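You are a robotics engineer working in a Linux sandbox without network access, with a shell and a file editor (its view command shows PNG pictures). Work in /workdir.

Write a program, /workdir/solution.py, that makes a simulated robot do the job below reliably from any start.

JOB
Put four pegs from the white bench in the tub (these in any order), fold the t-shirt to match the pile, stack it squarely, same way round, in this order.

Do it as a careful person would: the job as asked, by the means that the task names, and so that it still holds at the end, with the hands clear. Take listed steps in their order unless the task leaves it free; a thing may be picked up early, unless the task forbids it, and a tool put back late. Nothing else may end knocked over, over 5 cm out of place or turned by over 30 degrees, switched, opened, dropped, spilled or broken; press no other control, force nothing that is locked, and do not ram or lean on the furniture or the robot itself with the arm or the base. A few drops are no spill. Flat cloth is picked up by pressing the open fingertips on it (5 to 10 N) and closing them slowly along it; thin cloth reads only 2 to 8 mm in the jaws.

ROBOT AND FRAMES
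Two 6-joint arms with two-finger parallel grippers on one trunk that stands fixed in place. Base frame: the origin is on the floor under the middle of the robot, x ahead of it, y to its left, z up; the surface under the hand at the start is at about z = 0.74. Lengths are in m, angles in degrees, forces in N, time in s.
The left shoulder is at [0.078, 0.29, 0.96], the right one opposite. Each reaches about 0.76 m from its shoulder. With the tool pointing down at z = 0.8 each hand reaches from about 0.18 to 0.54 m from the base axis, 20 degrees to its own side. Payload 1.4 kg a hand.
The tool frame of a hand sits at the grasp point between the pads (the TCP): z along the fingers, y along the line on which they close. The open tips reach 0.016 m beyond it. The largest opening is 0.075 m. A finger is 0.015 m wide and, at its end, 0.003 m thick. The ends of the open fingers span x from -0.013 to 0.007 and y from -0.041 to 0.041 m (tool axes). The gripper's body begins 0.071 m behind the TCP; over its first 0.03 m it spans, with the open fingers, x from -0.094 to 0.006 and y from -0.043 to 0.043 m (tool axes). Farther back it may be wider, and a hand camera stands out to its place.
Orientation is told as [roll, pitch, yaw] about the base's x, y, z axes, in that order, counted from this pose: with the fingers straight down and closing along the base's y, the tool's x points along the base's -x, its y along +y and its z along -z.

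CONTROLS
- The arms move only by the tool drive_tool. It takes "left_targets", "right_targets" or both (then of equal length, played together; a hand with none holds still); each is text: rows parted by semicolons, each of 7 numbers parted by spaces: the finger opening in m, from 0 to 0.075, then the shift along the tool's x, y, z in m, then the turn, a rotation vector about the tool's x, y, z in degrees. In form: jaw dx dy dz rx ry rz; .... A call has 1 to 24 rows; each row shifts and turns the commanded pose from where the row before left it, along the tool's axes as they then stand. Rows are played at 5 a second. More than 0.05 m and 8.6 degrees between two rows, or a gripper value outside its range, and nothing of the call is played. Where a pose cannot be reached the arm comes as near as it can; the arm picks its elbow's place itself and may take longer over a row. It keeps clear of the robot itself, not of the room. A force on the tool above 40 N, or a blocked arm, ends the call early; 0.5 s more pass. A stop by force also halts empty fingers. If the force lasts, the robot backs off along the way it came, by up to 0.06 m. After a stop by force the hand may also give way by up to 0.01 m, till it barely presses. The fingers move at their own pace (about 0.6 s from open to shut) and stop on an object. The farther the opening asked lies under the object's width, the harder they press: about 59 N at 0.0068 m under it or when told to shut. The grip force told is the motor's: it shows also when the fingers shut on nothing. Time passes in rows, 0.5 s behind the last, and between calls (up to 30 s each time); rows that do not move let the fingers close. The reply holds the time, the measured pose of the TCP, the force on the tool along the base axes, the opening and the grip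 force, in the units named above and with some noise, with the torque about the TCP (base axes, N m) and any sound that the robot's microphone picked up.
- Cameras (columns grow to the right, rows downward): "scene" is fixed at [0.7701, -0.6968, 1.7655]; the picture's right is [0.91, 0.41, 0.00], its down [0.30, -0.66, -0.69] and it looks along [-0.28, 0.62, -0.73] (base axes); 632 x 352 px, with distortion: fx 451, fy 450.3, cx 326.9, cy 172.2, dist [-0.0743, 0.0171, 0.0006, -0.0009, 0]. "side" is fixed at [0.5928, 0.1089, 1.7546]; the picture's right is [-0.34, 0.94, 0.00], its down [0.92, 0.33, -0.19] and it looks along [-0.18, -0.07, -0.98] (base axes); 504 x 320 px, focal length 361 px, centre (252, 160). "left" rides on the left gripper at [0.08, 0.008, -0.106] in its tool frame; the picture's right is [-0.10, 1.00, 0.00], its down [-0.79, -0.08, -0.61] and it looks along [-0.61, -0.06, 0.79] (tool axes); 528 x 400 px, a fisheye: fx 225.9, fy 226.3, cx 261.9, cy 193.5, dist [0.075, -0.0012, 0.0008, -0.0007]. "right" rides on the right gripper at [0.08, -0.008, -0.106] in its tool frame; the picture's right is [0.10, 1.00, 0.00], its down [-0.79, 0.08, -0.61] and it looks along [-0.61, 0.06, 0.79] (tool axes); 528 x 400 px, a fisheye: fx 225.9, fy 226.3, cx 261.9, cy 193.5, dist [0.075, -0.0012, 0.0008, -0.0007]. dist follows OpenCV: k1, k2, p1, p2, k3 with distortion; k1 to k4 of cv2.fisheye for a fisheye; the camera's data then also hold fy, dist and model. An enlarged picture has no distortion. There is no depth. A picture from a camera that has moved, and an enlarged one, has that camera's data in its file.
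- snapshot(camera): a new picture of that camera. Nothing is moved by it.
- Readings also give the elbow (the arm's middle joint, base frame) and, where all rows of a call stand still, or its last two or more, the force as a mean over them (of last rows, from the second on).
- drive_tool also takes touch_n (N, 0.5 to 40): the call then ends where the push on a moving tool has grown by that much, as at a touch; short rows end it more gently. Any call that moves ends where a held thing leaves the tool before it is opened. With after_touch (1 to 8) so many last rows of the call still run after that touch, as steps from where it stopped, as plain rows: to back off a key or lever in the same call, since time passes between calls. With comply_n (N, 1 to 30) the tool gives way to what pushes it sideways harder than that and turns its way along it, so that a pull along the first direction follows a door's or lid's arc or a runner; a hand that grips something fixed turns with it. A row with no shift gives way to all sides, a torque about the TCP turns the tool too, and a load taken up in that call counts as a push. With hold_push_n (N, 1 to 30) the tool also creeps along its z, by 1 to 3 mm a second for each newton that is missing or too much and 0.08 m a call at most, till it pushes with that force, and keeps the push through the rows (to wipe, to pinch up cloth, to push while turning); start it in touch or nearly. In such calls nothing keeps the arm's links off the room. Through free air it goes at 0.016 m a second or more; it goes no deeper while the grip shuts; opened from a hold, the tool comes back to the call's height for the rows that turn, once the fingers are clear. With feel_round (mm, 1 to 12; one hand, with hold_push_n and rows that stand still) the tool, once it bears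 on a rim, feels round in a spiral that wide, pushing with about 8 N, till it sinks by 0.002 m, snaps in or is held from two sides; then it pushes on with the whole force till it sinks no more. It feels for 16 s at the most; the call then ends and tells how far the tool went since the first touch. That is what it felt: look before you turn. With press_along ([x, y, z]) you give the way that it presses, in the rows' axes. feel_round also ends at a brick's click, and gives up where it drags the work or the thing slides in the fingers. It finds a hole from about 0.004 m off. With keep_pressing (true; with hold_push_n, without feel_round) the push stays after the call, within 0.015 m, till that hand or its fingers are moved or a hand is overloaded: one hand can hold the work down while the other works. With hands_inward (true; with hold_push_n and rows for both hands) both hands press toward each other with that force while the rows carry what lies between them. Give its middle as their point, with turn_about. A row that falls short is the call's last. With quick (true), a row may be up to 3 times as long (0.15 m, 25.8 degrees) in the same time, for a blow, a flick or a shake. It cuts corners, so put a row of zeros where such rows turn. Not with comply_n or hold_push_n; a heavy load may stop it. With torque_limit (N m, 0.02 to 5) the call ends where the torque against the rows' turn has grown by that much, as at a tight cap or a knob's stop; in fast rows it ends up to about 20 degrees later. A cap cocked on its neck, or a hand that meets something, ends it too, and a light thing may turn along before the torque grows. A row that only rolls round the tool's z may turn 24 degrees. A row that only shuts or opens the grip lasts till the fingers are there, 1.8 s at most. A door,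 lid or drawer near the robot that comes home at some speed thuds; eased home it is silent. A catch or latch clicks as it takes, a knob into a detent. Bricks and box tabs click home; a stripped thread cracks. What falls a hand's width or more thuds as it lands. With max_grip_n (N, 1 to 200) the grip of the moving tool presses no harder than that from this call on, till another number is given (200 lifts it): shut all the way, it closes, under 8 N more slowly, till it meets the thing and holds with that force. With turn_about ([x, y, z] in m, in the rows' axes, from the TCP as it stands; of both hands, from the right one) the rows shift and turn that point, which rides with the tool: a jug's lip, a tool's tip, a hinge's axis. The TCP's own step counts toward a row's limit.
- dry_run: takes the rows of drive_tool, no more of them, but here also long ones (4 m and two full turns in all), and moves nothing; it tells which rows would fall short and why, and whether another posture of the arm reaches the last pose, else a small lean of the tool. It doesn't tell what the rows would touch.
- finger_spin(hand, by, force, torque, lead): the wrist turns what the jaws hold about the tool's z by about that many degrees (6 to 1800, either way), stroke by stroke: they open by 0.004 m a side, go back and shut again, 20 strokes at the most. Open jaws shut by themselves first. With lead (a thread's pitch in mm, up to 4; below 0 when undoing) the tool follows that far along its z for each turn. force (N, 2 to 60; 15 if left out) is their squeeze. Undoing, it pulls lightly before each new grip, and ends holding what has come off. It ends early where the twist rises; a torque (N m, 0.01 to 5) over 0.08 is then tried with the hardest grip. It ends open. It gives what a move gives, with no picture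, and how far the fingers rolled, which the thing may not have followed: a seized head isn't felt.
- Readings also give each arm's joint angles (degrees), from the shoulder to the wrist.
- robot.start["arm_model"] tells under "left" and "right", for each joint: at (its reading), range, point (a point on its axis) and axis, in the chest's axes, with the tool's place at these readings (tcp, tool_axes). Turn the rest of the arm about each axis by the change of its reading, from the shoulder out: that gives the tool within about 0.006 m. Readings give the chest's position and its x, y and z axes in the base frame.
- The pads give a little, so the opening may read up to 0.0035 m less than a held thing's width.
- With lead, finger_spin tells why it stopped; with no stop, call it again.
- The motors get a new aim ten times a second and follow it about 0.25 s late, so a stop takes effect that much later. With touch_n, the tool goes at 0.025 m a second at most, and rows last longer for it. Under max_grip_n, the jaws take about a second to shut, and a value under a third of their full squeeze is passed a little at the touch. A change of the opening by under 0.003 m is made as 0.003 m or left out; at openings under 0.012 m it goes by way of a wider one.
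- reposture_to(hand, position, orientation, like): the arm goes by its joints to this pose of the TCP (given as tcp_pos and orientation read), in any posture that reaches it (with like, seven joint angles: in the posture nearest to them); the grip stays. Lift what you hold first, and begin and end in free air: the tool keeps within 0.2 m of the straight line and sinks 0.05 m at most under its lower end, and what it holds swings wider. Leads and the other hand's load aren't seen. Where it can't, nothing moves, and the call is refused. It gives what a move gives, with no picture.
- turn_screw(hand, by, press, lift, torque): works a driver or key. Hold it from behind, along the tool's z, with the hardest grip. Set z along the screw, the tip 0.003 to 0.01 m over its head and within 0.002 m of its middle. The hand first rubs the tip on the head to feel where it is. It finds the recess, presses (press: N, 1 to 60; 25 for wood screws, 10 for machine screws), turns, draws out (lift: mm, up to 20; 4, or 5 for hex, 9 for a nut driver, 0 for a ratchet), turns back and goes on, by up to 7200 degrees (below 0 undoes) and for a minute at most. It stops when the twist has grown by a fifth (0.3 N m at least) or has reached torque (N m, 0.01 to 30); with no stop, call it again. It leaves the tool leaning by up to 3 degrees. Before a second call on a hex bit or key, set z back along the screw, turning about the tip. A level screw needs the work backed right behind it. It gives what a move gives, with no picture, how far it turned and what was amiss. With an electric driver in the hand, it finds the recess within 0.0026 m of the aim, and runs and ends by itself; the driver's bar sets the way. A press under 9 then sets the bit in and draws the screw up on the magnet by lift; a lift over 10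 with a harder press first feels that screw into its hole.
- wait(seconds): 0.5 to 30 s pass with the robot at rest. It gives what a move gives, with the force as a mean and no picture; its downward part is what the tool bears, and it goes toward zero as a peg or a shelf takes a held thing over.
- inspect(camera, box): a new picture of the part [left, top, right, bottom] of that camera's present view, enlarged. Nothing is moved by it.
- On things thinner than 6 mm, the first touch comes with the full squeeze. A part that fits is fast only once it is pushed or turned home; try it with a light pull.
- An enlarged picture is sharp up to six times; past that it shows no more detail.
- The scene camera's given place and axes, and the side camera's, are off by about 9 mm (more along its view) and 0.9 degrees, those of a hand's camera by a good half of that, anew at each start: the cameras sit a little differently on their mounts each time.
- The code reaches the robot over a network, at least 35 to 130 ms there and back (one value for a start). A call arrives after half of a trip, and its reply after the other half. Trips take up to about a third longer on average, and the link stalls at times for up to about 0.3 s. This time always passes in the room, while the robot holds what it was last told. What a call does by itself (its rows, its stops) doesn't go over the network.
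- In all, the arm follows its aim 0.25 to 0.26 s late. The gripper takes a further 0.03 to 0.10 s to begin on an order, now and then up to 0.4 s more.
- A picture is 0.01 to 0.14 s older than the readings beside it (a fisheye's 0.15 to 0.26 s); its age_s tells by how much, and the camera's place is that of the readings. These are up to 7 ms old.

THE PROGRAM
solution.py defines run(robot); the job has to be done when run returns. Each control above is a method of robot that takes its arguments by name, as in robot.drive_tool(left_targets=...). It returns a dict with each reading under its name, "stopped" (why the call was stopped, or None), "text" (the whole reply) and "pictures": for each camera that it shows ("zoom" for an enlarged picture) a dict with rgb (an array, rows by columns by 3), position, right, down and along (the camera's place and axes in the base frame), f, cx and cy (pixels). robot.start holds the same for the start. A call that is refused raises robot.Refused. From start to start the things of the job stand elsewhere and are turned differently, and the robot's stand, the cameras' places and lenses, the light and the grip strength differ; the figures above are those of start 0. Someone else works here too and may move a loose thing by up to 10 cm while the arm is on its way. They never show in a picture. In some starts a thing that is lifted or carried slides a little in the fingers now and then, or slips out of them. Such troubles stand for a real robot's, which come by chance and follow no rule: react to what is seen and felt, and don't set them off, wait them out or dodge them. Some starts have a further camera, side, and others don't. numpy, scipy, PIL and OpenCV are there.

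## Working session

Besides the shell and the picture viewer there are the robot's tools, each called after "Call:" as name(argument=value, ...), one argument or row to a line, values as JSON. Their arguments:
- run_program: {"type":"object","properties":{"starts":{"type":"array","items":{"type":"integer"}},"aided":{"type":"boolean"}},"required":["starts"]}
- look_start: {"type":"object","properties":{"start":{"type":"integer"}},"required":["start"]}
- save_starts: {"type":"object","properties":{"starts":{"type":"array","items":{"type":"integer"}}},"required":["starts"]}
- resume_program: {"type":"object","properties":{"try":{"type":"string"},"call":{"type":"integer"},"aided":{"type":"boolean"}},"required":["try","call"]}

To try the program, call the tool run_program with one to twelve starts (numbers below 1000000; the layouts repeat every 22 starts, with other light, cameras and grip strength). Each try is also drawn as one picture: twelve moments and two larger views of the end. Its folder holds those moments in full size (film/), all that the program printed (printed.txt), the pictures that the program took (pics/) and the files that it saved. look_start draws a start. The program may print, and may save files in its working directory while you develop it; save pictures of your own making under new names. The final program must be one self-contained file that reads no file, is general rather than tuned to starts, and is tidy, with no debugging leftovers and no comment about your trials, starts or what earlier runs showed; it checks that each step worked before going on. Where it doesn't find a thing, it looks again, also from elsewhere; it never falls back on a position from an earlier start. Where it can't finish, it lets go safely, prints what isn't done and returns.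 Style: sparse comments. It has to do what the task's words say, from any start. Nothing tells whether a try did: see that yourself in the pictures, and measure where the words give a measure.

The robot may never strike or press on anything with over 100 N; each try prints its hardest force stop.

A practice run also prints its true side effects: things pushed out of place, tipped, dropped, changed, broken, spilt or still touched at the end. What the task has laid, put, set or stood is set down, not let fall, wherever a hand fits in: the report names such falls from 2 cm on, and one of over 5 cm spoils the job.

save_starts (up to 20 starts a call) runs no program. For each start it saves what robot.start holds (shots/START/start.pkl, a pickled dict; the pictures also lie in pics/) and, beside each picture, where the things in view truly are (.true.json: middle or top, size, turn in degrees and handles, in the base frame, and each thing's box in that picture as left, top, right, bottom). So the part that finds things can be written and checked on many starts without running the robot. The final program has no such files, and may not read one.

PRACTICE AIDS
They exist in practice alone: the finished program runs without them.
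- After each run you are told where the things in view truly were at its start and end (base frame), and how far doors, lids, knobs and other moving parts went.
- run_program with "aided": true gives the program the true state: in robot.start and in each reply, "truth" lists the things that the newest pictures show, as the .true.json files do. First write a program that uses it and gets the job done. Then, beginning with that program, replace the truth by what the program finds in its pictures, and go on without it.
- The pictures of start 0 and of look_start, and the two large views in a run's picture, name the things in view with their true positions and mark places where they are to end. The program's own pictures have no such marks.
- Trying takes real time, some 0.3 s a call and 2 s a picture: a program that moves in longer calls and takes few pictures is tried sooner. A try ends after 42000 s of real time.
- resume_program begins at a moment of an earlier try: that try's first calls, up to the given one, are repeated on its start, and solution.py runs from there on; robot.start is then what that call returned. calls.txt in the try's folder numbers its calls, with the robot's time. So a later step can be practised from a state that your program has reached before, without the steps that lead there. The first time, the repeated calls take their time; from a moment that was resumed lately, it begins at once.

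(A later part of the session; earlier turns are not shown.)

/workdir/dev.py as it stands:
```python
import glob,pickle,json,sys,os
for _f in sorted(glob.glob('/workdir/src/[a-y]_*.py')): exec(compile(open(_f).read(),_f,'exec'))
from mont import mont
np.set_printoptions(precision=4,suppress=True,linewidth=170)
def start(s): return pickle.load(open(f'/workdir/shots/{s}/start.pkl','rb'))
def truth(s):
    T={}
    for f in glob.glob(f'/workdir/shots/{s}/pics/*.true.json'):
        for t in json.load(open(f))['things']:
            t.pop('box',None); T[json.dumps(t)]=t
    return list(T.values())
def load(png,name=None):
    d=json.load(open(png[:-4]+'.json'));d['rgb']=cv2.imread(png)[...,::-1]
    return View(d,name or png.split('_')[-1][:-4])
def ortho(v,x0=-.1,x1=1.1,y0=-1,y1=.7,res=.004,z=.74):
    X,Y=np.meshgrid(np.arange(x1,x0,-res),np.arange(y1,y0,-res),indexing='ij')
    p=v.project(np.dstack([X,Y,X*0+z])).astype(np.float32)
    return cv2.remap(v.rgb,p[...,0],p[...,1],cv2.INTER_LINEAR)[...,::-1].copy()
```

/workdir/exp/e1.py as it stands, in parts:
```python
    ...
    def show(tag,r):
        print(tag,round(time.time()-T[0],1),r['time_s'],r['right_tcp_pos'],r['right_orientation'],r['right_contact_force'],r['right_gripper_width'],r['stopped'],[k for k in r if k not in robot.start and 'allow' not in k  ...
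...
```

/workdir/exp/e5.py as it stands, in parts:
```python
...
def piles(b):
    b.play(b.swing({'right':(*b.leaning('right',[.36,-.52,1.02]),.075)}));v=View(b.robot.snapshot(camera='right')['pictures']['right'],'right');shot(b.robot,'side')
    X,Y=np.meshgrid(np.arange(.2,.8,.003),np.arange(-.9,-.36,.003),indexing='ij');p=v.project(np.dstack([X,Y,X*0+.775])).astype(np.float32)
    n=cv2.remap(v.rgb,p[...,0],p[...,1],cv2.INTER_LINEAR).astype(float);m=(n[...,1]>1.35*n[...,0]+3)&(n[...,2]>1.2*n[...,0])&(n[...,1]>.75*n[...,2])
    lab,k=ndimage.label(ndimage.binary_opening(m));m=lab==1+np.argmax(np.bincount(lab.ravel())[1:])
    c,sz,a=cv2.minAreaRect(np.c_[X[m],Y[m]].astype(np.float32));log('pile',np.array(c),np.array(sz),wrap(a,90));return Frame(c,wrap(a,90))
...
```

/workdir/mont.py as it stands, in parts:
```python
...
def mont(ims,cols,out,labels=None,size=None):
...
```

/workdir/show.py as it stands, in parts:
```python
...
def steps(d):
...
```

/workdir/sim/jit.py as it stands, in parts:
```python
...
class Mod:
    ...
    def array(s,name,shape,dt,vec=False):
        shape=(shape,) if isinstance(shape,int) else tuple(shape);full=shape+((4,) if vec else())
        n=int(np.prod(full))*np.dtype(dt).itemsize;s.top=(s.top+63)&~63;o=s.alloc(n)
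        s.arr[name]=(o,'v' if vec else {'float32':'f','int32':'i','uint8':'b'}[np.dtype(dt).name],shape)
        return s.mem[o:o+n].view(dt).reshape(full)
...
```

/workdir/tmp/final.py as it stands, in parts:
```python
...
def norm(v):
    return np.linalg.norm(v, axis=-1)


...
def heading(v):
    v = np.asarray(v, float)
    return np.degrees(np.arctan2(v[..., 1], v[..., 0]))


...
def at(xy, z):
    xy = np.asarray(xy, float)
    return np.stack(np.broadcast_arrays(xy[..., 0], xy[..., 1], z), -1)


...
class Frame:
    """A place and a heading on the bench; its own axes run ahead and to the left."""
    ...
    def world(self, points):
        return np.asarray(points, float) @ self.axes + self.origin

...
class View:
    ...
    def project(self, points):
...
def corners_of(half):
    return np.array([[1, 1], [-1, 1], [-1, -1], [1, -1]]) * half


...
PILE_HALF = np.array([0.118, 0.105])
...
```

```bash
cd /workdir && python3 - <<'E'
import glob,json,collections
D={}
for f in glob.glob('/workdir/shots/*/pics/*.true.json')+glob.glob('/workdir/runs/*/pics/*.true.json')+glob.glob('/workdir/start0/pics/*.true.json'):
    j=json.load(open(f))
    for t in j['things']:
        if t['name'].startswith('folded'):
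            t.pop('box',None);D.setdefault(json.dumps(t),[]).append(f.split('/')[3])
for k,v in D.items(): print(k,sorted(set(v))[:8])
E
grep -h -E "^\[[0-9 s]*\] pile " runs/02[6-9]_*/log.txt runs/040*/log.txt -H | cut -c1-200 | awk -F: '{print}' | head -60
```

```text
{"name": "folded teal t-shirt", "centre": [0.095, -0.298, 0.771], "size": [0.215, 0.244, 0.021], "yaw": -140.0, "tilt": 0, "foot_top_z": [0.761, 0.781]} ['12345', '3', '54321', '900001']
{"name": "folded teal t-shirt", "centre": [0.084, -0.305, 0.75], "size": [0.215, 0.244, 0.021], "yaw": -143.0, "tilt": 0, "foot_top_z": [0.738, 0.762]} ['12345', '3', '54321', '900001']
{"name": "folded teal t-shirt", "centre": [0.446, -0.446, 0.771], "size": [0.215, 0.244, 0.021], "yaw": -75.0, "tilt": 0, "foot_top_z": [0.761, 0.781]} ['4010']
{"name": "folded teal t-shirt", "centre": [0.448, -0.447, 0.75], "size": [0.215, 0.244, 0.021], "yaw": -78.0, "tilt": 0, "foot_top_z": [0.738, 0.762]} ['4010']
{"name": "folded teal t-shirt", "centre": [0.396, -0.473, 0.771], "size": [0.215, 0.244, 0.021], "yaw": -74.0, "tilt": 0, "foot_top_z": [0.761, 0.781]} ['18', '4000']
{"name": "folded teal t-shirt", "centre": [0.398, -0.474, 0.75], "size": [0.215, 0.244, 0.021], "yaw": -77.0, "tilt": 0, "foot_top_z": [0.738, 0.762]} ['18', '4000']
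{"name": "folded teal t-shirt", "centre": [0.488, -0.511, 0.771], "size": [0.215, 0.244, 0.021], "yaw": -84.0, "tilt": 0, "foot_top_z": [0.761, 0.781]} ['4001']
{"name": "folded teal t-shirt", "centre": [0.49, -0.515, 0.75], "size": [0.215, 0.244, 0.021], "yaw": -86.0, "tilt": 0, "foot_top_z": [0.738, 0.762]} ['4001']
runs/026_start110/log.txt:[230 379s 7998] pile [ 0.449 -0.592] -15.661 [ 0.47  -0.592] -15.661 [0.114 0.103]
runs/026_start112/log.txt:[165 277s 5647] pile [ 0.535 -0.454] 19.4649 [ 0.54  -0.465] 17.4649 [0.116 0.102]
runs/026_start116/log.txt:[183 301s 6404] pile [ 0.436 -0.449] 14.0301 [ 0.442 -0.453] 12.0301 [0.117 0.104]
runs/026_start118/log.txt:[210 323s 6300] pile [ 0.365 -0.627] -28.3921 [ 0.362 -0.638] -33.3921 [0.116 0.104]
runs/026_start120/log.txt:[194 329s 7161] pile [ 0.489 -0.547] 31.9315 [ 0.487 -0.551] 30.9315 [0.116 0.102]
runs/026_start121/log.txt:[234 373s 7822] pile [ 0.473 -0.619] 0.7229 [ 0.477 -0.62 ] -1.2771 [0.118 0.102]
runs/026_start123/log.txt:[304 410s 5835] pile [ 0.439 -0.529] -23.8672 [ 0.448 -0.535] -23.8672 [0.118 0.104]
runs/026_start126/log.txt:[197 315s 6300] pile [ 0.394 -0.526] 9.0111 [ 0.39  -0.535] 9.0111 [0.115 0.102]
runs/026_start128/log.txt:[221 344s 5609] pile [ 0.382 -0.48 ] 14.8327 [ 0.39  -0.488] 12.8327 [0.113 0.101]
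runs/026_start130/log.txt:[251 396s 7487] pile [ 0.497 -0.476] 18.1306 [ 0.504 -0.485] 16.1306 [0.116 0.101]
runs/027_start221/log.txt:[243 390s 6296] pile [ 0.458 -0.508] 12.0647 [ 0.459 -0.518] 9.0647 [0.116 0.102]
runs/027_start224/log.txt:[193 314s 4127] pile [ 0.526 -0.528] 0.4933 [ 0.527 -0.525] 1.4933 [0.117 0.103]
runs/027_start224/log.txt:[304 513s 7689] pile [ 0.526 -0.528] 0.5323 [ 0.527 -0.527] 1.5323 [0.117 0.103]
runs/027_start225/log.txt:[217 331s 4819] pile [ 0.402 -0.602] 15.5567 [ 0.417 -0.606] 19.5567 [0.117 0.104]
runs/027_start227/log.txt:[263 414s 6660] pile [ 0.38  -0.568] -9.4544 [ 0.38  -0.575] -16.4544 [0.114 0.102]
runs/027_start232/log.txt:[183 293s 4498] pile [ 0.511 -0.419] -25.5267 [ 0.519 -0.432] -26.5267 [0.115 0.101]
runs/027_start233/log.txt:[206 316s 4706] pile [ 0.439 -0.52 ] -22.8412 [ 0.45  -0.535] -22.8412 [0.118 0.104]
runs/027_start234/log.txt:[229 361s 5743] pile [ 0.471 -0.638] -17.2636 [ 0.477 -0.655] -16.2636 [0.117 0.102]
runs/027_start235/log.txt:[201 306s 5448] pile [ 0.586 -0.489] -14.3897 [ 0.584 -0.508] -15.3897 [0.115 0.103]
runs/027_start237/log.txt:[182 285s 4666] pile [ 0.431 -0.589] 9.7392 [ 0.431 -0.592] 7.7392 [0.115 0.101]
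runs/027_start239/log.txt:[201 301s 4709] pile [ 0.472 -0.517] 5.7394 [ 0.486 -0.527] 3.7394 [0.117 0.102]
runs/027_start241/log.txt:[331 461s 8363] pile [ 0.468 -0.423] 19.7578 [ 0.475 -0.43 ] 17.7578 [0.116 0.102]
runs/029_start298/log.txt:[203 328s 4588] pile [ 0.508 -0.423] -25.396 [ 0.519 -0.433] -26.396 [0.116 0.102]
runs/029_start298/log.txt:[321 571s 7461] pile [ 0.454 -0.446] -54.4202 [ 0.472 -0.453] -56.4202 [0.116 0.124]
runs/029_start298/log.txt:[481 867s 10457] pile [ 0.457 -0.445] -53.7143 [ 0.472 -0.453] -56.7143 [0.117 0.124]
runs/029_start298/log.txt:[609 1102s 12048] pile [ 0.456 -0.448] -52.9597 [ 0.472 -0.455] -55.9597 [0.116 0.124]
runs/029_start300/log.txt:[221 372s 4905] pile [ 0.468 -0.632] -15.4878 [ 0.482 -0.655] -16.4878 [0.117 0.103]
runs/029_start300/log.txt:[342 615s 7527] pile [ 0.421 -0.672] -37.1681 [ 0.443 -0.684] -37.1681 [0.117 0.129]
runs/029_start300/log.txt:[495 937s 10680] pile [ 0.425 -0.652] -54.7681 [ 0.438 -0.698] -18.7681 [0.13  0.138]
runs/029_start300/log.txt:[582 1120s 11768] pile [ 0.432 -0.644] -23.5383 [ 0.441 -0.695] -21.5383 [0.123 0.13 ]
runs/029_start300/log.txt:[594 1140s 11894] pile [ 0.434 -0.644] -20.7383 [ 0.407 -0.694] -49.7383 [0.116 0.153]
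runs/029_start301/log.txt:[200 319s 4197] pile [ 0.574 -0.495] -14.3122 [ 0.574 -0.509] -15.3122 [0.115 0.102]
runs/029_start304/log.txt:[220 346s 3930] pile [ 0.387 -0.482] 13.6687 [ 0.39  -0.489] 11.6687 [0.114 0.102]
runs/029_start307/log.txt:[203 313s 3961] pile [ 0.467 -0.419] 19.2243 [ 0.475 -0.425] 18.2243 [0.116 0.102]
runs/029_start307/log.txt:[371 626s 8169] pile [ 0.468 -0.417] 19.4922 [ 0.475 -0.426] 18.4922 [0.116 0.102]
runs/029_start308/log.txt:[259 389s 4664] pile [ 0.477 -0.611] -15.0297 [ 0.467 -0.59 ] -16.0297 [0.118 0.103]
runs/029_start308/log.txt:[580 956s 10555] pile [ 0.464 -0.603] -14.2787 [ 0.466 -0.59 ] -15.2787 [0.118 0.103]
runs/029_start312/log.txt:[227 365s 4767] pile [ 0.511 -0.527] 0.9501 [ 0.53 -0.53] 1.9501 [0.117 0.102]
runs/029_start313/log.txt:[204 332s 4457] pile [ 0.395 -0.603] 16.824 [ 0.414 -0.604] 19.824 [0.116 0.104]
runs/029_start315/log.txt:[241 375s 4273] pile [ 0.376 -0.573] -14.9123 [ 0.38  -0.577] -16.9123 [0.114 0.103]
runs/029_start316/log.txt:[268 417s 5510] pile [ 0.362 -0.631] -29.3165 [ 0.362 -0.639] -32.3165 [0.117 0.104]
runs/029_start318/log.txt:[205 316s 4452] pile [ 0.483 -0.546] 30.1079 [ 0.481 -0.55 ] 31.1079 [0.116 0.102]
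runs/040_start400/log.txt:[246 368s 2320] pile [ 0.519 -0.524] 1.6199 [ 0.531 -0.525] 1.6199 [0.118 0.103]
runs/040_start401/log.txt:[231 371s 2813] pile [ 0.404 -0.604] 16.0524 [ 0.407 -0.603] 19.0524 [0.117 0.104]
runs/040_start402/log.txt:[196 320s 2737] pile [ 0.443 -0.454] 14.4496 [ 0.44  -0.455] 12.4496 [0.116 0.103]
runs/040_start403/log.txt:[218 332s 2420] pile [ 0.375 -0.563] -11.0124 [ 0.384 -0.576] -17.0124 [0.115 0.103]
runs/040_start404/log.txt:[256 419s 3525] pile [ 0.369 -0.622] -28.7474 [ 0.365 -0.636] -33.7474 [0.115 0.104]
runs/040_start405/log.txt:[213 330s 3166] pile [ 0.491 -0.599] 13.7805 [ 0.491 -0.605] 12.7805 [0.115 0.102]
runs/040_start406/log.txt:[462 800s 6997] pile [ 0.483 -0.551] 30.6222 [ 0.479 -0.552] 30.6222 [0.115 0.103]
runs/040_start407/log.txt:[237 394s 3572] pile [ 0.471 -0.608] -0.1352 [ 0.481 -0.617] -1.1352 [0.119 0.103]
runs/040_start408/log.txt:[221 359s 3350] pile [ 0.507 -0.428] -24.4152 [ 0.516 -0.432] -26.4152 [0.116 0.102]
runs/040_start409/log.txt:[293 477s 4031] pile [ 0.44  -0.525] -23.4469 [ 0.451 -0.535] -23.4469 [0.117 0.103]
runs/040_start410/log.txt:[204 326s 2665] pile [ 0.476 -0.642] -17.0398 [ 0.476 -0.657] -17.0398 [0.117 0.104]
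runs/040_start411/log.txt:[202 321s 2450] pile [ 0.58  -0.491] -13.4343 [ 0.576 -0.507] -15.4343 [0.117 0.103]
```

```bash
cd /workdir && export OPENBLAS_NUM_THREADS=1; for s in 400 401 402 403 404 405 406 407 408 409 410 411; do grep -E '\] (one side|strip|packet) ' runs/040_start$s/log.txt | tail -3 | sed "s/^/$s /" | cut -c1-190; done; cat pv.py; cat src/g_shape.py
```

```text
400 [230 339s 1965] one side [-0.003  0.006 -0.001] [-0.001  0.003] 0.4717 [0.01, 0.0]
400 [237 351s 2101] strip [ 0.399 -0.04 ] 89.0 [0.234 0.098] 0.0117 0.976
400 [248 372s 2324] packet [0.402 0.08 ] 91.0 [0.111 0.108] 0.0037 0.9736 [[array([-0.012,  0.012]), -4.5762]]
401 [215 327s 2172] one side [-0.016  0.005  0.007] [-0.003  0.002] 0.4685 [0.0106, 0.0]
401 [222 343s 2377] strip [ 0.404 -0.04 ] 88.0 [0.235 0.101] 0.0084 0.9671
401 [233 375s 2817] packet [0.406 0.079] 93.0 [0.116 0.109] 0.0042 0.9704 [[array([-0.018,  0.003]), -5.0963]]
402 [179 278s 2142] one side [0.    0.01  0.006] [0.002 0.005] 0.4684 [0.0101, 0.0]
402 [186 295s 2396] strip [ 0.413 -0.035] 90.0 [0.233 0.1  ] 0.0109 0.9795
402 [198 323s 2741] packet [0.409 0.086] 91.0 [0.122 0.108] 0.0044 0.9631 [[array([-0.036,  0.004]), -2.8717]]
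403 [202 300s 2054] one side [-0.014  0.004  0.005] [ 0.011 -0.   ] 0.4743 [0.0063, 0.0]
403 [209 313s 2215] strip [ 0.404 -0.041] 91.0 [0.232 0.099] 0.0098 0.9714
403 [220 336s 2424] packet [0.405 0.079] 92.0 [0.114 0.109] 0.0044 0.9662 [[array([-0.046,  0.016]), -6.6538]]
404 [240 387s 3217] one side [ 0.003 -0.004 -0.007] [-0.002  0.008] 0.4621 [0.0076, 0.0]
404 [246 398s 3329] strip [ 0.423 -0.052] 88.0 [0.229 0.102] 0.0103 0.9653
404 [258 423s 3529] packet [0.432 0.069] 89.0 [0.118 0.108] 0.0056 0.9795 [[array([-0.045,  0.018]), -1.2661]]
405 [197 300s 2814] one side [ 0.005 -0.005  0.008] [-0.004  0.005] 0.4652 [0.0081, 0.0]
405 [204 312s 2941] strip [ 0.409 -0.04 ] 91.0 [0.231 0.095] 0.0095 0.9816
405 [215 334s 3170] packet [0.402 0.072] 93.0 [0.107 0.103] 0.0026 0.9783 [[array([-0.027,  0.001]), 4.1928]]
406 [446 755s 6603] one side [ 0.002  0.008 -0.   ] [0.004 0.   ] 0.4713 [0.005, 0.0]
406 [453 772s 6729] strip [ 0.407 -0.043] 87.0 [0.233 0.102] 0.0096 0.9663
406 [464 804s 7000] packet [0.411 0.072] 87.0 [0.112 0.115] 0.0071 0.9634 [[array([-0.023,  0.014]), -8.0638]]
407 [221 357s 3180] one side [-0.    -0.001  0.004] [-0.004  0.004] 0.4713 [0.0103, 0.0]
407 [228 370s 3300] strip [ 0.403 -0.054] 89.0 [0.233 0.095] 0.0112 0.9828
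407 [239 397s 3576] packet [0.406 0.067] 92.0 [0.11  0.106] 0.0029 0.9817 [[array([-0.02 ,  0.006]), -1.1881]]
408 [205 329s 3065] one side [ 0.008 -0.003  0.001] [0.003 0.013] 0.4654 [0.0085, 0.0]
408 [212 341s 3182] strip [0.42  0.009] 89.0 [0.233 0.098] 0.0143 0.9811
408 [223 364s 3354] packet [0.417 0.122] 92.0 [0.116 0.106] 0.0028 0.9755 [[array([-0.045,  0.007]), -1.7236]]
409 [276 429s 3510] one side [-0.015  0.008  0.001] [-0.009 -0.002] 0.4714 [0.0091, 0.0]
409 [283 446s 3715] strip [ 0.41  -0.037] 92.0 [0.234 0.102] 0.007 0.9753
409 [295 480s 4034] packet [0.406 0.08 ] 93.0 [0.119 0.11 ] 0.0065 0.9685 [[array([-0.039,  0.016]), -5.3147]]
410 [188 290s 2229] one side [0.    0.004 0.01 ] [0.011 0.   ] 0.4717 [0.0104, 0.0]
410 [195 307s 2450] strip [ 0.41  -0.041] 90.0 [0.232 0.104] 0.0099 0.9821
410 [206 330s 2669] packet [0.403 0.069] 92.0 [0.111 0.112] 0.0028 0.9749 [[array([-0.023, -0.001]), -5.9947]]
411 [185 285s 2006] one side [-0.009  0.005  0.012] [-0.002  0.007] 0.4667 [0.009, 0.0]
411 [192 302s 2243] strip [ 0.412 -0.042] 93.0 [0.231 0.096] 0.0097 0.9679
411 [204 325s 2454] packet [0.401 0.073] 96.0 [0.114 0.105] 0.0035 0.9744 [[array([-0.039,  0.004]), -3.7045]]
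# pv.py <dirs> [n=1]: packet before the tow (own frame) and after it (pile frame), contrast raised
exec(open('/workdir/show.py').read().split("if __name__")[0])
K=dict(cols=4,res=.00075,n=1,pre=1);K.update({a.split('=')[0]:eval(a.split('=')[1]) for a in sys.argv[1:] if '=' in a});ims=[];L=[];R=K['res']
def framed(v,f,z):
    X,Y=np.meshgrid(np.arange(.165,-.165,-R),np.arange(.16,-.16,-R),indexing='ij');p=v.project(at(f.world(np.dstack([X,Y])),z)).astype(np.float32)
    im=cv2.remap(v.rgb,p,None,cv2.INTER_CUBIC).astype(np.float32);im=cv2.GaussianBlur(im,(0,0),1);im=im+1.3*(im-cv2.GaussianBlur(im,(0,0),5));g=np.median(im[(abs(X)<.1)&(abs(Y)<.1)][:,1])
    im=np.clip(im*165/g,0,255).astype(np.uint8)[...,::-1].copy()
    for k,c in((0,(255,0,0)),(.025,(0,0,255))): cv2.polylines(im,[np.int32(([.165,.16]-corners_of(PILE_HALF+k))[:,::-1]/R)],True,c)
    return im
for d in [a for a in sys.argv[1:] if '=' not in a]:
    S=steps(d);name=d.split('start')[-1];k=0
    for i,s in enumerate(S):
        if s['label']=='packet':
            c=s['lines'][-1];k=0
            if K['pre'] and any(q['label']=='tow' for q in S[i:i+2]) or K['pre']>1: ims.append(framed(s['sights'][-1],Frame(c.mean(0),heading(c[0]-c[1])),.755));L.append(name+' packet')
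        if s['label']=='lies':
            k+=1
            if k<=K['n'] or K['n']<0 and(k==1 or not any(q['label']=='lies' for q in S[i+1:i+3])): ims.append(framed(s['sights'][-1],Frame(*s['pile']),.792));L.append(name+' lies %d'%k)
mont(ims,K['cols'],'/workdir/v/a.png',L)
# ---------------------------------------------------------------- the shirt's shape

# Means and spreads: the bends at hem corner, armpit, sleeve tip and neck, two bows and four distances.
SIDE_TRAITS = np.array([[80, -65, 80, 38, 0.005, 0.015, 0.46, 0.12, 0.237, 0.237],
                        [10, 22, 8, 16, 0.009, 0.008, 0.04, 0.02, 0.013, 0.014]])
INSET = 0.024

Pinch = namedtuple("Pinch", "point outward")
Box = namedtuple("Box", "frame half excess fill")
# Which way round the outline it runs, the hem from its corner on, and the shoulder from the neck to the sleeve's tip.
Side = namedtuple("Side", "sense hem shoulder")


def bow(line):
    """How far a line strays from straight."""
    return abs(Frame(line[0], heading(line[-1] - line[0])).local(line)[:, 1]).max()


def point_on(line, distance):
    return np.array([np.interp(distance, 0.01 * np.arange(len(line)), column) for column in line.T])


class Shape:
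    """The cloth as seen from above."""

    def __init__(self, grid, mask):
        self.cells, self.area = grid.xy[mask], mask.sum() * grid.step ** 2
        self.outline = grid.outline(mask)
        self.points = self.outline.points
        bend = ndimage.gaussian_filter1d(self.bend(3), 0.7, mode="wrap")
        self.corners = np.flatnonzero((bend == ndimage.maximum_filter1d(bend, 7, mode="wrap")) & (bend > 24))

    def bend(self, reach):
        """How sharply the outline turns at each point, over so many centimetres either way."""
        points = self.points
        return wrap(heading(np.roll(points, -reach, 0) - points) - heading(points - np.roll(points, reach, 0)))

    def pinch(self, corner, inset):
        outward = heading(corner - self.cells[norm(self.cells - corner) < 0.06].mean(0))
        return Pinch(corner - inset * way(outward), outward)

    def edge_on(self, frame):
        """Where the cloth ends, straight ahead of a frame."""
        along, across = frame.local(self.cells).T
        return frame.world([along[abs(across) < 0.006].max(initial=0), 0])

    def corner_near(self, place):
        corners = self.points[self.corners]
        return corners[np.argmin(norm(corners - place))]

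    def edges(self):
        """Pairs of corners, each with how promising it is: far apart, sharp, and with the cloth to one side."""
        bend = self.bend(5)
        for i, j in itertools.combinations(self.corners, 2):
            pair = self.points[[i, j]]
            split = (Frame(pair[0], heading(pair[1] - pair[0])).local(self.cells[::9])[:, 1] > 0).mean()
            crossing = min(split, 1 - split) * np.clip((self.area - 0.04) / 0.03, 0, 1)
            yield min(norm(pair[0] - pair[1]), 0.38) + np.minimum(bend[[i, j]], 95).sum() / 500 - 0.6 * crossing, pair

    def sides(self):
        """Wherever the outline runs from a hem corner by a side seam, a sleeve and a shoulder to the neck."""
        bends, count = np.array([self.bend(3), self.bend(6)]), len(self.points)
        for corner, sense in itertools.product(self.corners if count > 110 else (), (-1, 1)):
            order = (corner + sense * np.arange(count)) % count
            run, (sharp, wide) = self.points[order], bends[:, order]
            armpit = 17 + wide[17:32].argmin()
            tip = armpit + 6 + wide[armpit + 6:armpit + 19].argmax()
            steps = tip + np.arange(19, 28)
            neck = steps[np.argmax(sharp[steps] - sharp[steps + 4] / 2 - 4 * abs(steps - tip - 24))]
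            traits = [*wide[[0, armpit, tip]], sharp[neck], bow(run[1:armpit - 3]), bow(run[tip:neck]),
                      *norm(run[[0, armpit, tip, armpit]] - run[[neck, tip, neck, neck]])]
            if norm((traits - SIDE_TRAITS[0]) / SIDE_TRAITS[1]) < 3.7:
                yield Side(sense, np.roll(run[::-1], 1, 0)[:15], run[neck:tip - 1:-1])

    def hems(self):
        """Straight edges as long as the hem, with straight sides leaving square from both ends."""
        bend, count = self.bend(9), len(self.points)
        for i, j in itertools.permutations(self.corners, 2):
            run = self.points[(i + np.arange(-11, (j - i) % count + 12)) % count]
            flaws = [(norm(run[11] - run[-12]) - 0.345) / 0.04, bow(run[11:-11]) / 0.025, *(bend[[i, j]] - 87) / 22,
                     bow(run[:11]) / 0.015, bow(run[-11:]) / 0.015]
            if np.abs(flaws).max() < 1:
                yield self.points[[i, j]]

    def sleeves(self):
        """Wherever a cuff and a shoulder meet in a sleeve's tip: how flawed it is, that tip and the shoulders' far end."""
        bend, count = self.bend(5), len(self.points)
        for tip, sense in itertools.product(self.corners if count > 95 else (), (-1, 1)):
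            order = (tip + sense * np.arange(count)) % count
            run, bends = self.points[order], bend[order]
            cuff = bends[-14:-7].argmax() - 14
            flaws = [(bends[0] - 84) / 20, (norm(run[cuff] - run[0]) - 0.098) / 0.028, bow(run[1:15]) / 0.011,
                     min(bends[cuff] - 55, 0) / 40, max(bends[cuff - 10:cuff].min() + 40, 0) / 32]
            others = [k for k in range(32, min(62, count // 2)) if order[k] in self.corners]
            if np.abs(flaws).max() < 1 and others:
                yield norm(flaws), run[[0, max(others, key=lambda k: norm(run[k] - run[0]) - 0.004 * k)]]

    def shoulders_away(self):
        """Whether the cloth is as long as the shirt, and as broad at its far end as the shoulders."""
        x, y = self.cells.T
        return self.area > 0.105 and np.ptp(x) > 0.35 and np.ptp(y[abs(x.max() - 0.06 - x) < 0.006]) > 0.205


def squared(shape, yaw):
    """The rectangle that the cloth's four sides mostly keep to, headed about this way."""
    best = None
    for trial in yaw + np.arange(-40, 40.1, 1):
        local = Frame((0, 0), trial).local(shape.points)
        sides = np.round((heading(shape.outline.normals) - trial) / 90).astype(int) % 4
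        depth = (local * way(90 * sides)).sum(1)
        lines = np.array([np.median(np.r_[depth[sides == k], (local @ way(90 * k)).max()]) for k in range(4)])
        misfit = np.minimum(abs(depth - lines[sides]), 0.02).mean()
        if best is None or misfit < best[0]:
            best = misfit, Frame(Frame((0, 0), trial).world((lines[:2] - lines[2:]) / 2), trial), (lines[:2] + lines[2:]) / 2
    _, frame, half = best
    inside = (beyond(shape.cells, frame, half) < 0).mean()
    return Box(frame, half, beyond(shape.points, frame, half).max(), shape.area * inside / (4 * half.prod()))
```

```bash
cd /workdir && export OPENBLAS_NUM_THREADS=1; cat > tmp/ps.py <<'E'
exec(open('/workdir/show.py').read().split("if __name__")[0])
ims=[];L=[];R=.001
def framed(v,f,z):
    X,Y=np.meshgrid(np.arange(.18,-.18,-R),np.arange(.17,-.17,-R),indexing='ij');p=v.project(at(f.world(np.dstack([X,Y])),z)).astype(np.float32)
    im=cv2.remap(v.rgb,p,None,cv2.INTER_CUBIC).astype(np.float32);im=cv2.GaussianBlur(im,(0,0),.7);im=im+1.0*(im-cv2.GaussianBlur(im,(0,0),7));g=np.median(im[(abs(X)<.1)&(abs(Y)<.1)][:,1])
    im=np.clip(im*165/g,0,255).astype(np.uint8)[...,::-1].copy()
    cv2.polylines(im,[np.int32(([.18,.17]-corners_of(PILE_HALF))[:,::-1]/R)],True,(255,0,0));cv2.line(im,(170,0),(170,60),(0,0,255))
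    return im
for d in DIRS:
    S=steps(d);name=d.split('start')[-1]
    s=[s for s in S if s['label']=='packet'][-1];c=s['lines'][-1]
    ims.append(framed(s['sights'][-1],Frame(c.mean(0),heading(c[0]-c[1])),.755));L.append(name)
mont(ims,4,'/workdir/v/a.png',L)
E
(echo "DIRS=['runs/040_start%d'%s for s in range(400,412)]"; cat tmp/ps.py) | python3 -
```

```text
(no output)
```

View /workdir/v/a.png

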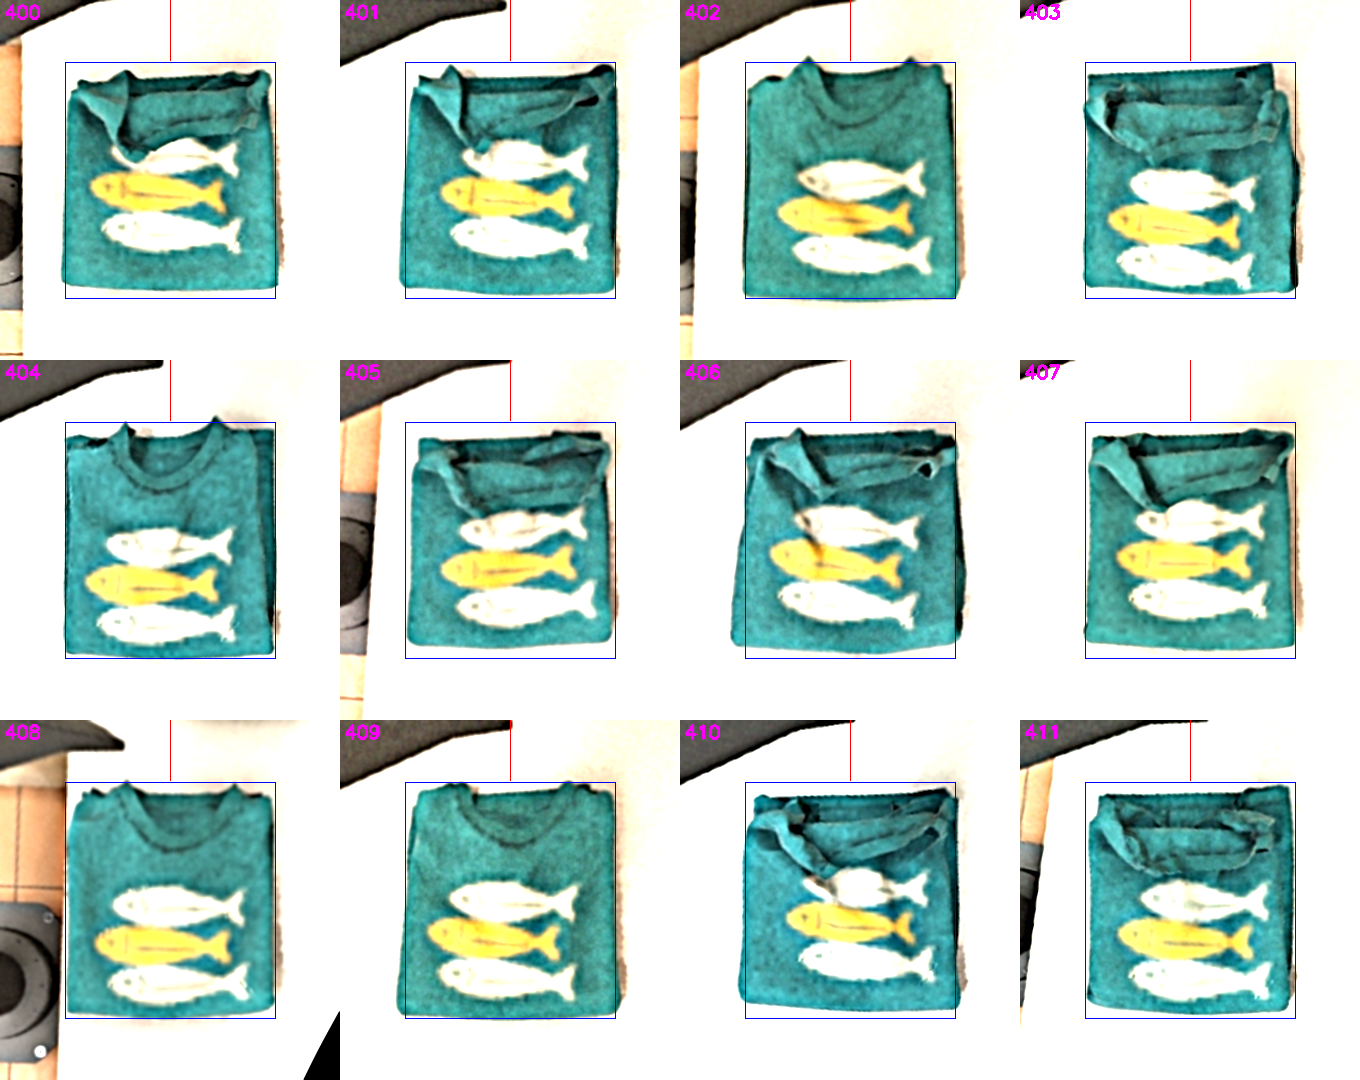

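```bash
cd /workdir && export OPENBLAS_NUM_THREADS=1; cat src/e_bench.py; python3 - <<'E'
exec(open('/workdir/dev.py').read())
P=pickle.load(open('tmp/piles.pkl','rb'))
for s in range(22):
    T=truth(s);tub=[t for t in T if t['name']=='peg tub'][0];sh=[t for t in T if t['name']=='teal t-shirt'][0]
    pg=np.array([t['centre'][:2] for t in T if t['name']=='peg'])
    b=np.array([[.06,.3],[.06,-.3]]);p=np.array(tub['top'][:2])
    print(s,'tub',p,norm(p-b).round(2),'shirt',sh['centre'][:2],'pile',P.get(s),'pegs',norm(pg[:,None]-b).min(1).round(2),pg[:,0].min(),pg[:,1].max())
E
```

```text
# ---------------------------------------------------------------- what lies on the bench

PEG_HALF = np.array([0.039, 0.009])
TUB_HALF = np.array([0.065, 0.055])
TUB_RIM = BENCH + 0.05
PILE_HALF = np.array([0.118, 0.105])
PILE_TOP = BENCH + 0.041
PRINT_PLACE = -0.04


def distance_to(points, frame, half):
    return norm(np.maximum(abs(frame.local(points)) - half, 0))


def beyond(points, frame, half):
    """How far points lie beyond the sides of a rectangle; below zero inside it."""
    return (abs(frame.local(points)) - half).max(-1)


class Bench:
    """Where the pegs, the tub, the pile and the shirt were seen last."""

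    def __init__(self, body):
        self.body = body
        self.eyes = Eyes(body)
        self.grid = Grid((0.08, -0.86), (0.9, 0.68), 0.003)
        self.edge = Frame((0.16, 0), 0)
        self.sights, self.pegs = [], []
        self.tub = self.pile = self.shirt = None
        self.pile_fit, self.pile_covered = 0.0, False

    def survey(self):
        """Parks the arms and looks at the whole bench with every camera."""
        self.body.park()
        self.sights = self.eyes.overview()
        self.find_things()

    def get_bearings(self):
        """The first survey, with a round of closer looks that calibrates the cameras and the arms."""
        self.survey()
        marks = at([thing.origin for thing in self.find_pegs() + [self.tub] if thing] or [(0.5, 0)], BENCH)
        closer = []
        for hand in HANDS:
            for joints in self.eyes.viewpoints(hand, marks, 6):
                Move(self.body).swing({hand: joints, OTHER[hand]: PARK}).pause(4).play()
                closer.append(self.eyes.look(hand))
        self.survey()
        self.eyes.calibrate(self.sights + closer)
        log("bias", [self.body.arm[h].bias for h in HANDS])  #DEV
        self.find_edge()
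        self.pile = None
        self.find_things()
        if self.pile_fit < 0.75 or not self.tub or self.shirt is None:
            self.pile = None
            self.search()

    def look_closer(self, hand, xy, yaw=None, height=0.27):
        """A picture by one hand from above a place, or from as near to it as the arm gets."""
        arm = self.body.arm[hand]
        xy = arm.base + unit(xy - arm.base) * np.clip(0.6 * norm(xy - arm.base) + 0.11, 0.28, 0.55)
        plan = self.body.plan({hand: [Station(at(xy, BENCH + height), arm.bearing(xy) if yaw is None else yaw, SUPPLE)]})
        if not plan:
            raise Failure("the hand cannot get there to look")
        Move(self.body).begin(plan, 0.02).pause(3).play()
        return self.eyes.look(hand)

    def look_down(self, hand, point):
        """A picture by one hand from as straight above a point as the arm allows."""
        Move(self.body).swing({hand: self.eyes.lookout(hand, point), OTHER[hand]: PARK}, {hand: 0.015}).pause(7).play()
        return self.eyes.look(hand)

    def search(self):
        """Looks over the bench from other places too."""
        self.body.park()
        self.sights = self.eyes.overview()
        for hand in HANDS:
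            for x, y in ((0.3, 0.05), (0.6, 0.1), (0.55, 0.36), (0.32, 0.36)):
                with contextlib.suppress(Failure):
                    self.sights.append(self.look_closer(hand, np.array([x, y if hand == "left" else -1.5 * y])))
        self.find_things()

    def near(self, y):
        """The x at which the bench begins."""
        return (self.edge.axes[0] @ self.edge.origin - self.edge.axes[0, 1] * np.asarray(y)) / self.edge.axes[0, 0]

    def find_edge(self):
        floor, white = (footprint(self.sights, colour, self.grid, [BENCH]) > 0.5 for colour in ("floor", "white"))
        points = self.grid.xy[1:-4][floor[:-5] & ~floor[1:-4] & morph(white, cv2.MORPH_OPEN, 5)[5:]]
        points = points[(points[:, 1] > -0.65) & (points[:, 1] < 0.4) & (points[:, 0] < 0.6)]
        best = 50
        for yaw in np.arange(-60, 60.1, 1):
            depth = np.sort(points @ way(yaw))
            support = np.searchsorted(depth, depth + 0.01) - np.arange(len(depth))
            if len(depth) and support.max() > best:
                best, self.edge = support.max(), Frame(way(yaw) * (depth[support.argmax()] + 0.007), yaw)
        log("edge", self.edge.origin, self.edge.yaw, best)  #DEV

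    def find_things(self):
        grid, room = self.grid, self.body.room
        if not self.pile_covered:
            self.find_pile()
        self.shirt = self.find_shirt(self.sights)
        self.tub = self.tub and self.find_tub(Grid(self.tub.origin - 0.12, self.tub.origin + 0.12, 0.003)) or self.find_tub(grid)
        for name in ("tub", "pile", "shirt"):
            room.boxes.pop(name, None)
        if self.tub:
            room.boxes["tub"] = self.tub, TUB_HALF, BENCH, TUB_RIM
            room.wall = max(room.wall, self.tub.origin[1] + 0.075)
        if self.pile:
            room.boxes["pile"] = self.pile, PILE_HALF, BENCH, PILE_TOP + 0.02 * self.pile_covered
        log("seen", [(n, f.origin, round(f.yaw)) for n, f in [("tub", self.tub), ("pile", self.pile)] if f], self.pile_fit)  #DEV

    def find_shirt(self, sights):
        cloth = morph(footprint(sights, "garment", self.grid, [BENCH + 0.009]) > 0.55, cv2.MORPH_OPEN, 1)
        loose = cloth & ~self.grid.within(self.pile, PILE_HALF + 0.025) if self.pile else cloth
        for blob in self.grid.blobs(loose, 0.008):
            hull = filled(blob, convex=True)
            printed = hull & (footprint(sights, "print", self.grid, [BENCH + 0.012]) > 0.5)
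            if self.tub:
                printed &= ~self.grid.within(self.tub, TUB_HALF + 0.03)
            return filled(blob | hull & morph(morph(printed, cv2.MORPH_OPEN, 1), cv2.MORPH_DILATE, 19))
        return None

    def find_pegs(self):
        grid = self.grid
        red = morph(footprint(self.sights, "peg", grid, [BENCH + 0.009]) > 0.4, cv2.MORPH_CLOSE, 1)
        red &= self.edge.local(grid.xy)[..., 0] > -0.03
        if self.tub:
            red &= ~grid.within(self.tub, TUB_HALF - 0.004)
        self.pegs = [self.peg_in(blob) for blob in grid.blobs(red, 0.0005)]
        self.body.room.wall = max([self.body.room.wall] + [peg.origin[1] + 0.075 for peg in self.pegs])
        log("pegs", [(f.origin, round(f.yaw)) for f in self.pegs])  #DEV
        return self.pegs

    def peg_in(self, blob):
        box, (length, width) = box_of(self.grid.xy[blob])
        if length < 0.1 and width < 0.033:
            return box
        return matches(self.grid.outline(blob), outline_of(corners_of(PEG_HALF)), 3)[0].frame

    def find_tub(self, grid):
        yellow = footprint(self.sights, "tub", grid, [TUB_RIM - 0.025, TUB_RIM]) > 0.55
        for blob in grid.blobs(morph(yellow & (self.edge.local(grid.xy)[..., 0] > -0.03), cv2.MORPH_CLOSE, 3), 0.005):
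            box, size = box_of(grid.xy[blob])
            if abs(size - 2 * TUB_HALF).max() < 0.025 and blob.sum() == blob[1:-1, 1:-1].sum():
                return box
        return None

    def fit_pile(self, guess):
        """Moves the pattern of a folded shirt (cloth, print, bare bench around) to where the pictures suit it best."""
        grid = Grid(guess.origin - 0.25, guess.origin + 0.25, 0.005)
        cloth = 2 * footprint(self.sights, "cloth", grid, [PILE_TOP - 0.012], 0.5) - 1
        points = Grid((-0.15, -0.135), (0.151, 0.136), 0.015).xy.reshape(-1, 2)
        printed = beyond(points, Frame((PRINT_PLACE, 0), 0), (0.058, 0.07)) < 0
        pattern = np.where(printed, -0.5, np.clip(-beyond(points, Frame((0, 0), 0), PILE_HALF) / 0.008, -1, 1))
        nudges, frame = np.array(list(itertools.product((0, -1, 1), repeat=3))), guess
        for size in (0.02, 0.014, 0.01, 0.007, 0.004, 0.002):
            frames = [Frame(frame.origin + size * nudge[:2], frame.yaw + 400 * size * nudge[2]) for nudge in nudges]
            blurred = cv2.GaussianBlur(cloth, (0, 0), 1 + 100 * size)
            frame = frames[np.argmax(grid.sample(blurred, [f.world(points) for f in frames]) @ pattern)]
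        return grid.sample(cloth, frame.world(points)) @ pattern / abs(pattern).sum(), frame

    def find_pile(self):
        """Follows the pile from where it was, or finds it by its print; its frame points from the fold to the collar."""
        fits = [self.fit_pile(self.pile)] if self.pile else []
        if all(fit < 0.7 for fit, _ in fits):
            prints = []
            for mark in (mark for sight in self.sights for mark in sight.marks(["print"])):
                if all(norm(mark.frame.origin - other.origin) > 0.05 for other in prints):
                    prints.append(mark.frame)
            guesses = [Frame(f.origin - PRINT_PLACE * way(f.yaw + side), f.yaw + side) for f in prints for side in (90, -90)]
            fits += [self.fit_pile(guess) for guess in guesses
                     if not self.pile or abs(wrap(guess.yaw - self.pile.yaw)) < 60 and norm(guess.origin - self.pile.origin) < 0.16]
        self.pile_fit, frame = max(fits, key=lambda fit: fit[0], default=(0, None))
        if self.pile_fit > 0.5:
            self.pile = frame

    def is_free(self, points):
        """Whether fingertips can come down on the bench at all of these places."""
        gaps = [distance_to(points, thing, half) - 0.03 for thing, half in ((self.tub, TUB_HALF), (self.pile, PILE_HALF)) if thing]
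        return np.min([self.edge.local(points)[:, 0], *gaps]) > 0

    def free_spot(self, wish, radius, pegs, weights=(1, 1)):
        """The clear place within the left arm's easy reach that is nearest to the wish."""
        spots = Grid((0.3, -0.05), (0.56, 0.381), 0.01).xy.reshape(-1, 2)
        gaps = [self.edge.local(spots)[:, 0]] + [distance_to(spots, peg, PEG_HALF) for peg in pegs]
        if self.shirt is not None:
            gaps.append(cKDTree(self.grid.xy[self.shirt][::7]).query(spots)[0])
        if "tub" in self.body.room.boxes:
            gaps.append(distance_to(spots, self.tub, TUB_HALF))
        return spots[np.argmin(norm((spots - wish) * weights) + 50 * np.maximum(radius - np.min(gaps, 0), 0))]

    def tub_has_moved(self, hand):
        """Whether the hand's camera shows bare bench where the tub was seen."""
        grid = Grid(self.tub.origin - 0.1, self.tub.origin + 0.1, 0.004)
        white, clear, tub = self.eyes.look(hand).map(("white", "clear", "tub"), grid, TUB_RIM - 0.015)
        log("tub moved?", (white * clear * (1 - tub))[grid.within(self.tub, TUB_HALF - 0.008)].mean())  #DEV
        return (white * clear * (1 - tub))[grid.within(self.tub, TUB_HALF - 0.008)].mean() > 0.12
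0 tub [0.368 0.313] [0.31 0.69] shirt [0.564, -0.202] pile [0.449, -0.592, -16.0] pegs [0.54 0.31 0.72 0.48] 0.347 0.206
1 tub [0.562 0.062] [0.56 0.62] shirt [0.4, -0.083] pile [0.46, -0.51, 11.0] pegs [0.4  0.63 0.28 0.48] 0.286 0.458
2 tub [0.727 0.207] [0.67 0.84] shirt [0.482, -0.175] pile [0.535, -0.454, 18.0] pegs [0.55 0.37 0.3  0.51] 0.357 0.325
3 tub [ 0.774 -0.106] [0.82 0.74] shirt [0.343, -0.147] pile None pegs [0.55 0.48 0.36 0.62] 0.381 0.327
4 tub [0.334 0.187] [0.3  0.56] shirt [0.495, -0.218] pile [0.526, -0.528, 0.0] pegs [0.67 0.61 0.44 0.27] 0.327 0.325
5 tub [0.354 0.179] [0.32 0.56] shirt [0.353, -0.231] pile [0.4, -0.602, 16.0] pegs [0.16 0.51 0.61 0.67] 0.22 0.295
6 tub [0.555 0.429] [0.51 0.88] shirt [0.483, -0.054] pile [0.443, -0.449, 13.0] pegs [0.34 0.69 0.35 0.5 ] 0.34 0.488
7 tub [0.673 0.189] [0.62 0.78] shirt [0.432, -0.172] pile [0.366, -0.564, -9.0] pegs [0.25 0.21 0.28 0.38] 0.217 0.161
8 tub [0.648 0.148] [0.61 0.74] shirt [0.424, -0.178] pile [0.365, -0.627, -29.0] pegs [0.57 0.42 0.28 0.43] 0.33 0.358
9 tub [ 0.686 -0.059] [0.72 0.67] shirt [0.46, -0.12] pile [0.486, -0.593, 15.0] pegs [0.38 0.35 0.42 0.53] 0.319 0.214
10 tub [0.41  0.351] [0.35 0.74] shirt [0.347, -0.211] pile [0.486, -0.545, 33.0] pegs [0.42 0.53 0.51 0.64] 0.477 0.222
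11 tub [0.685 0.222] [0.63 0.81] shirt [0.349, -0.216] pile [0.471, -0.615, 0.0] pegs [0.18 0.43 0.58 0.38] 0.244 0.296
12 tub [0.674 0.404] [0.62 0.93] shirt [0.558, -0.203] pile [0.51, -0.419, -24.0] pegs [0.41 0.42 0.52 0.4 ] 0.368 0.417
13 tub [0.477 0.257] [0.42 0.7 ] shirt [0.424, -0.174] pile [0.439, -0.519, -22.0] pegs [0.26 0.43 0.15 0.64] 0.177 0.366
14 tub [ 0.644 -0.01 ] [0.66 0.65] shirt [0.352, -0.22] pile [0.473, -0.637, -15.0] pegs [0.45 0.33 0.68 0.21] 0.264 0.386
15 tub [0.761 0.068] [0.74 0.79] shirt [0.501, -0.102] pile [0.583, -0.483, -12.0] pegs [0.51 0.39 0.54 0.4 ] 0.361 0.336
16 tub [0.57  0.369] [0.51 0.84] shirt [0.378, -0.127] pile [0.396, -0.524, 9.0] pegs [0.32 0.67 0.55 0.33] 0.349 0.434
17 tub [0.746 0.177] [0.7  0.84] shirt [0.526, -0.245] pile [0.433, -0.587, 10.0] pegs [0.5  0.29 0.38 0.34] 0.335 0.373
18 tub [0.689 0.124] [0.65 0.76] shirt [0.349, -0.214] pile [0.384, -0.478, 15.0] pegs [0.29 0.71 0.41 0.17] 0.225 0.306
19 tub [0.715 0.204] [0.66 0.83] shirt [0.431, -0.195] pile [0.474, -0.515, 6.0] pegs [0.59 0.43 0.3  0.41] 0.348 0.39
20 tub [0.733 0.008] [0.73 0.74] shirt [0.441, -0.168] pile [0.497, -0.476, 19.0] pegs [0.35 0.48 0.61 0.28] 0.286 0.352
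21 tub [0.771 0.447] [0.73 1.03] shirt [0.416, 0.088] pile [0.473, -0.422, 19.0] pegs [0.5  0.28 0.42 0.46] 0.256 0.541
```

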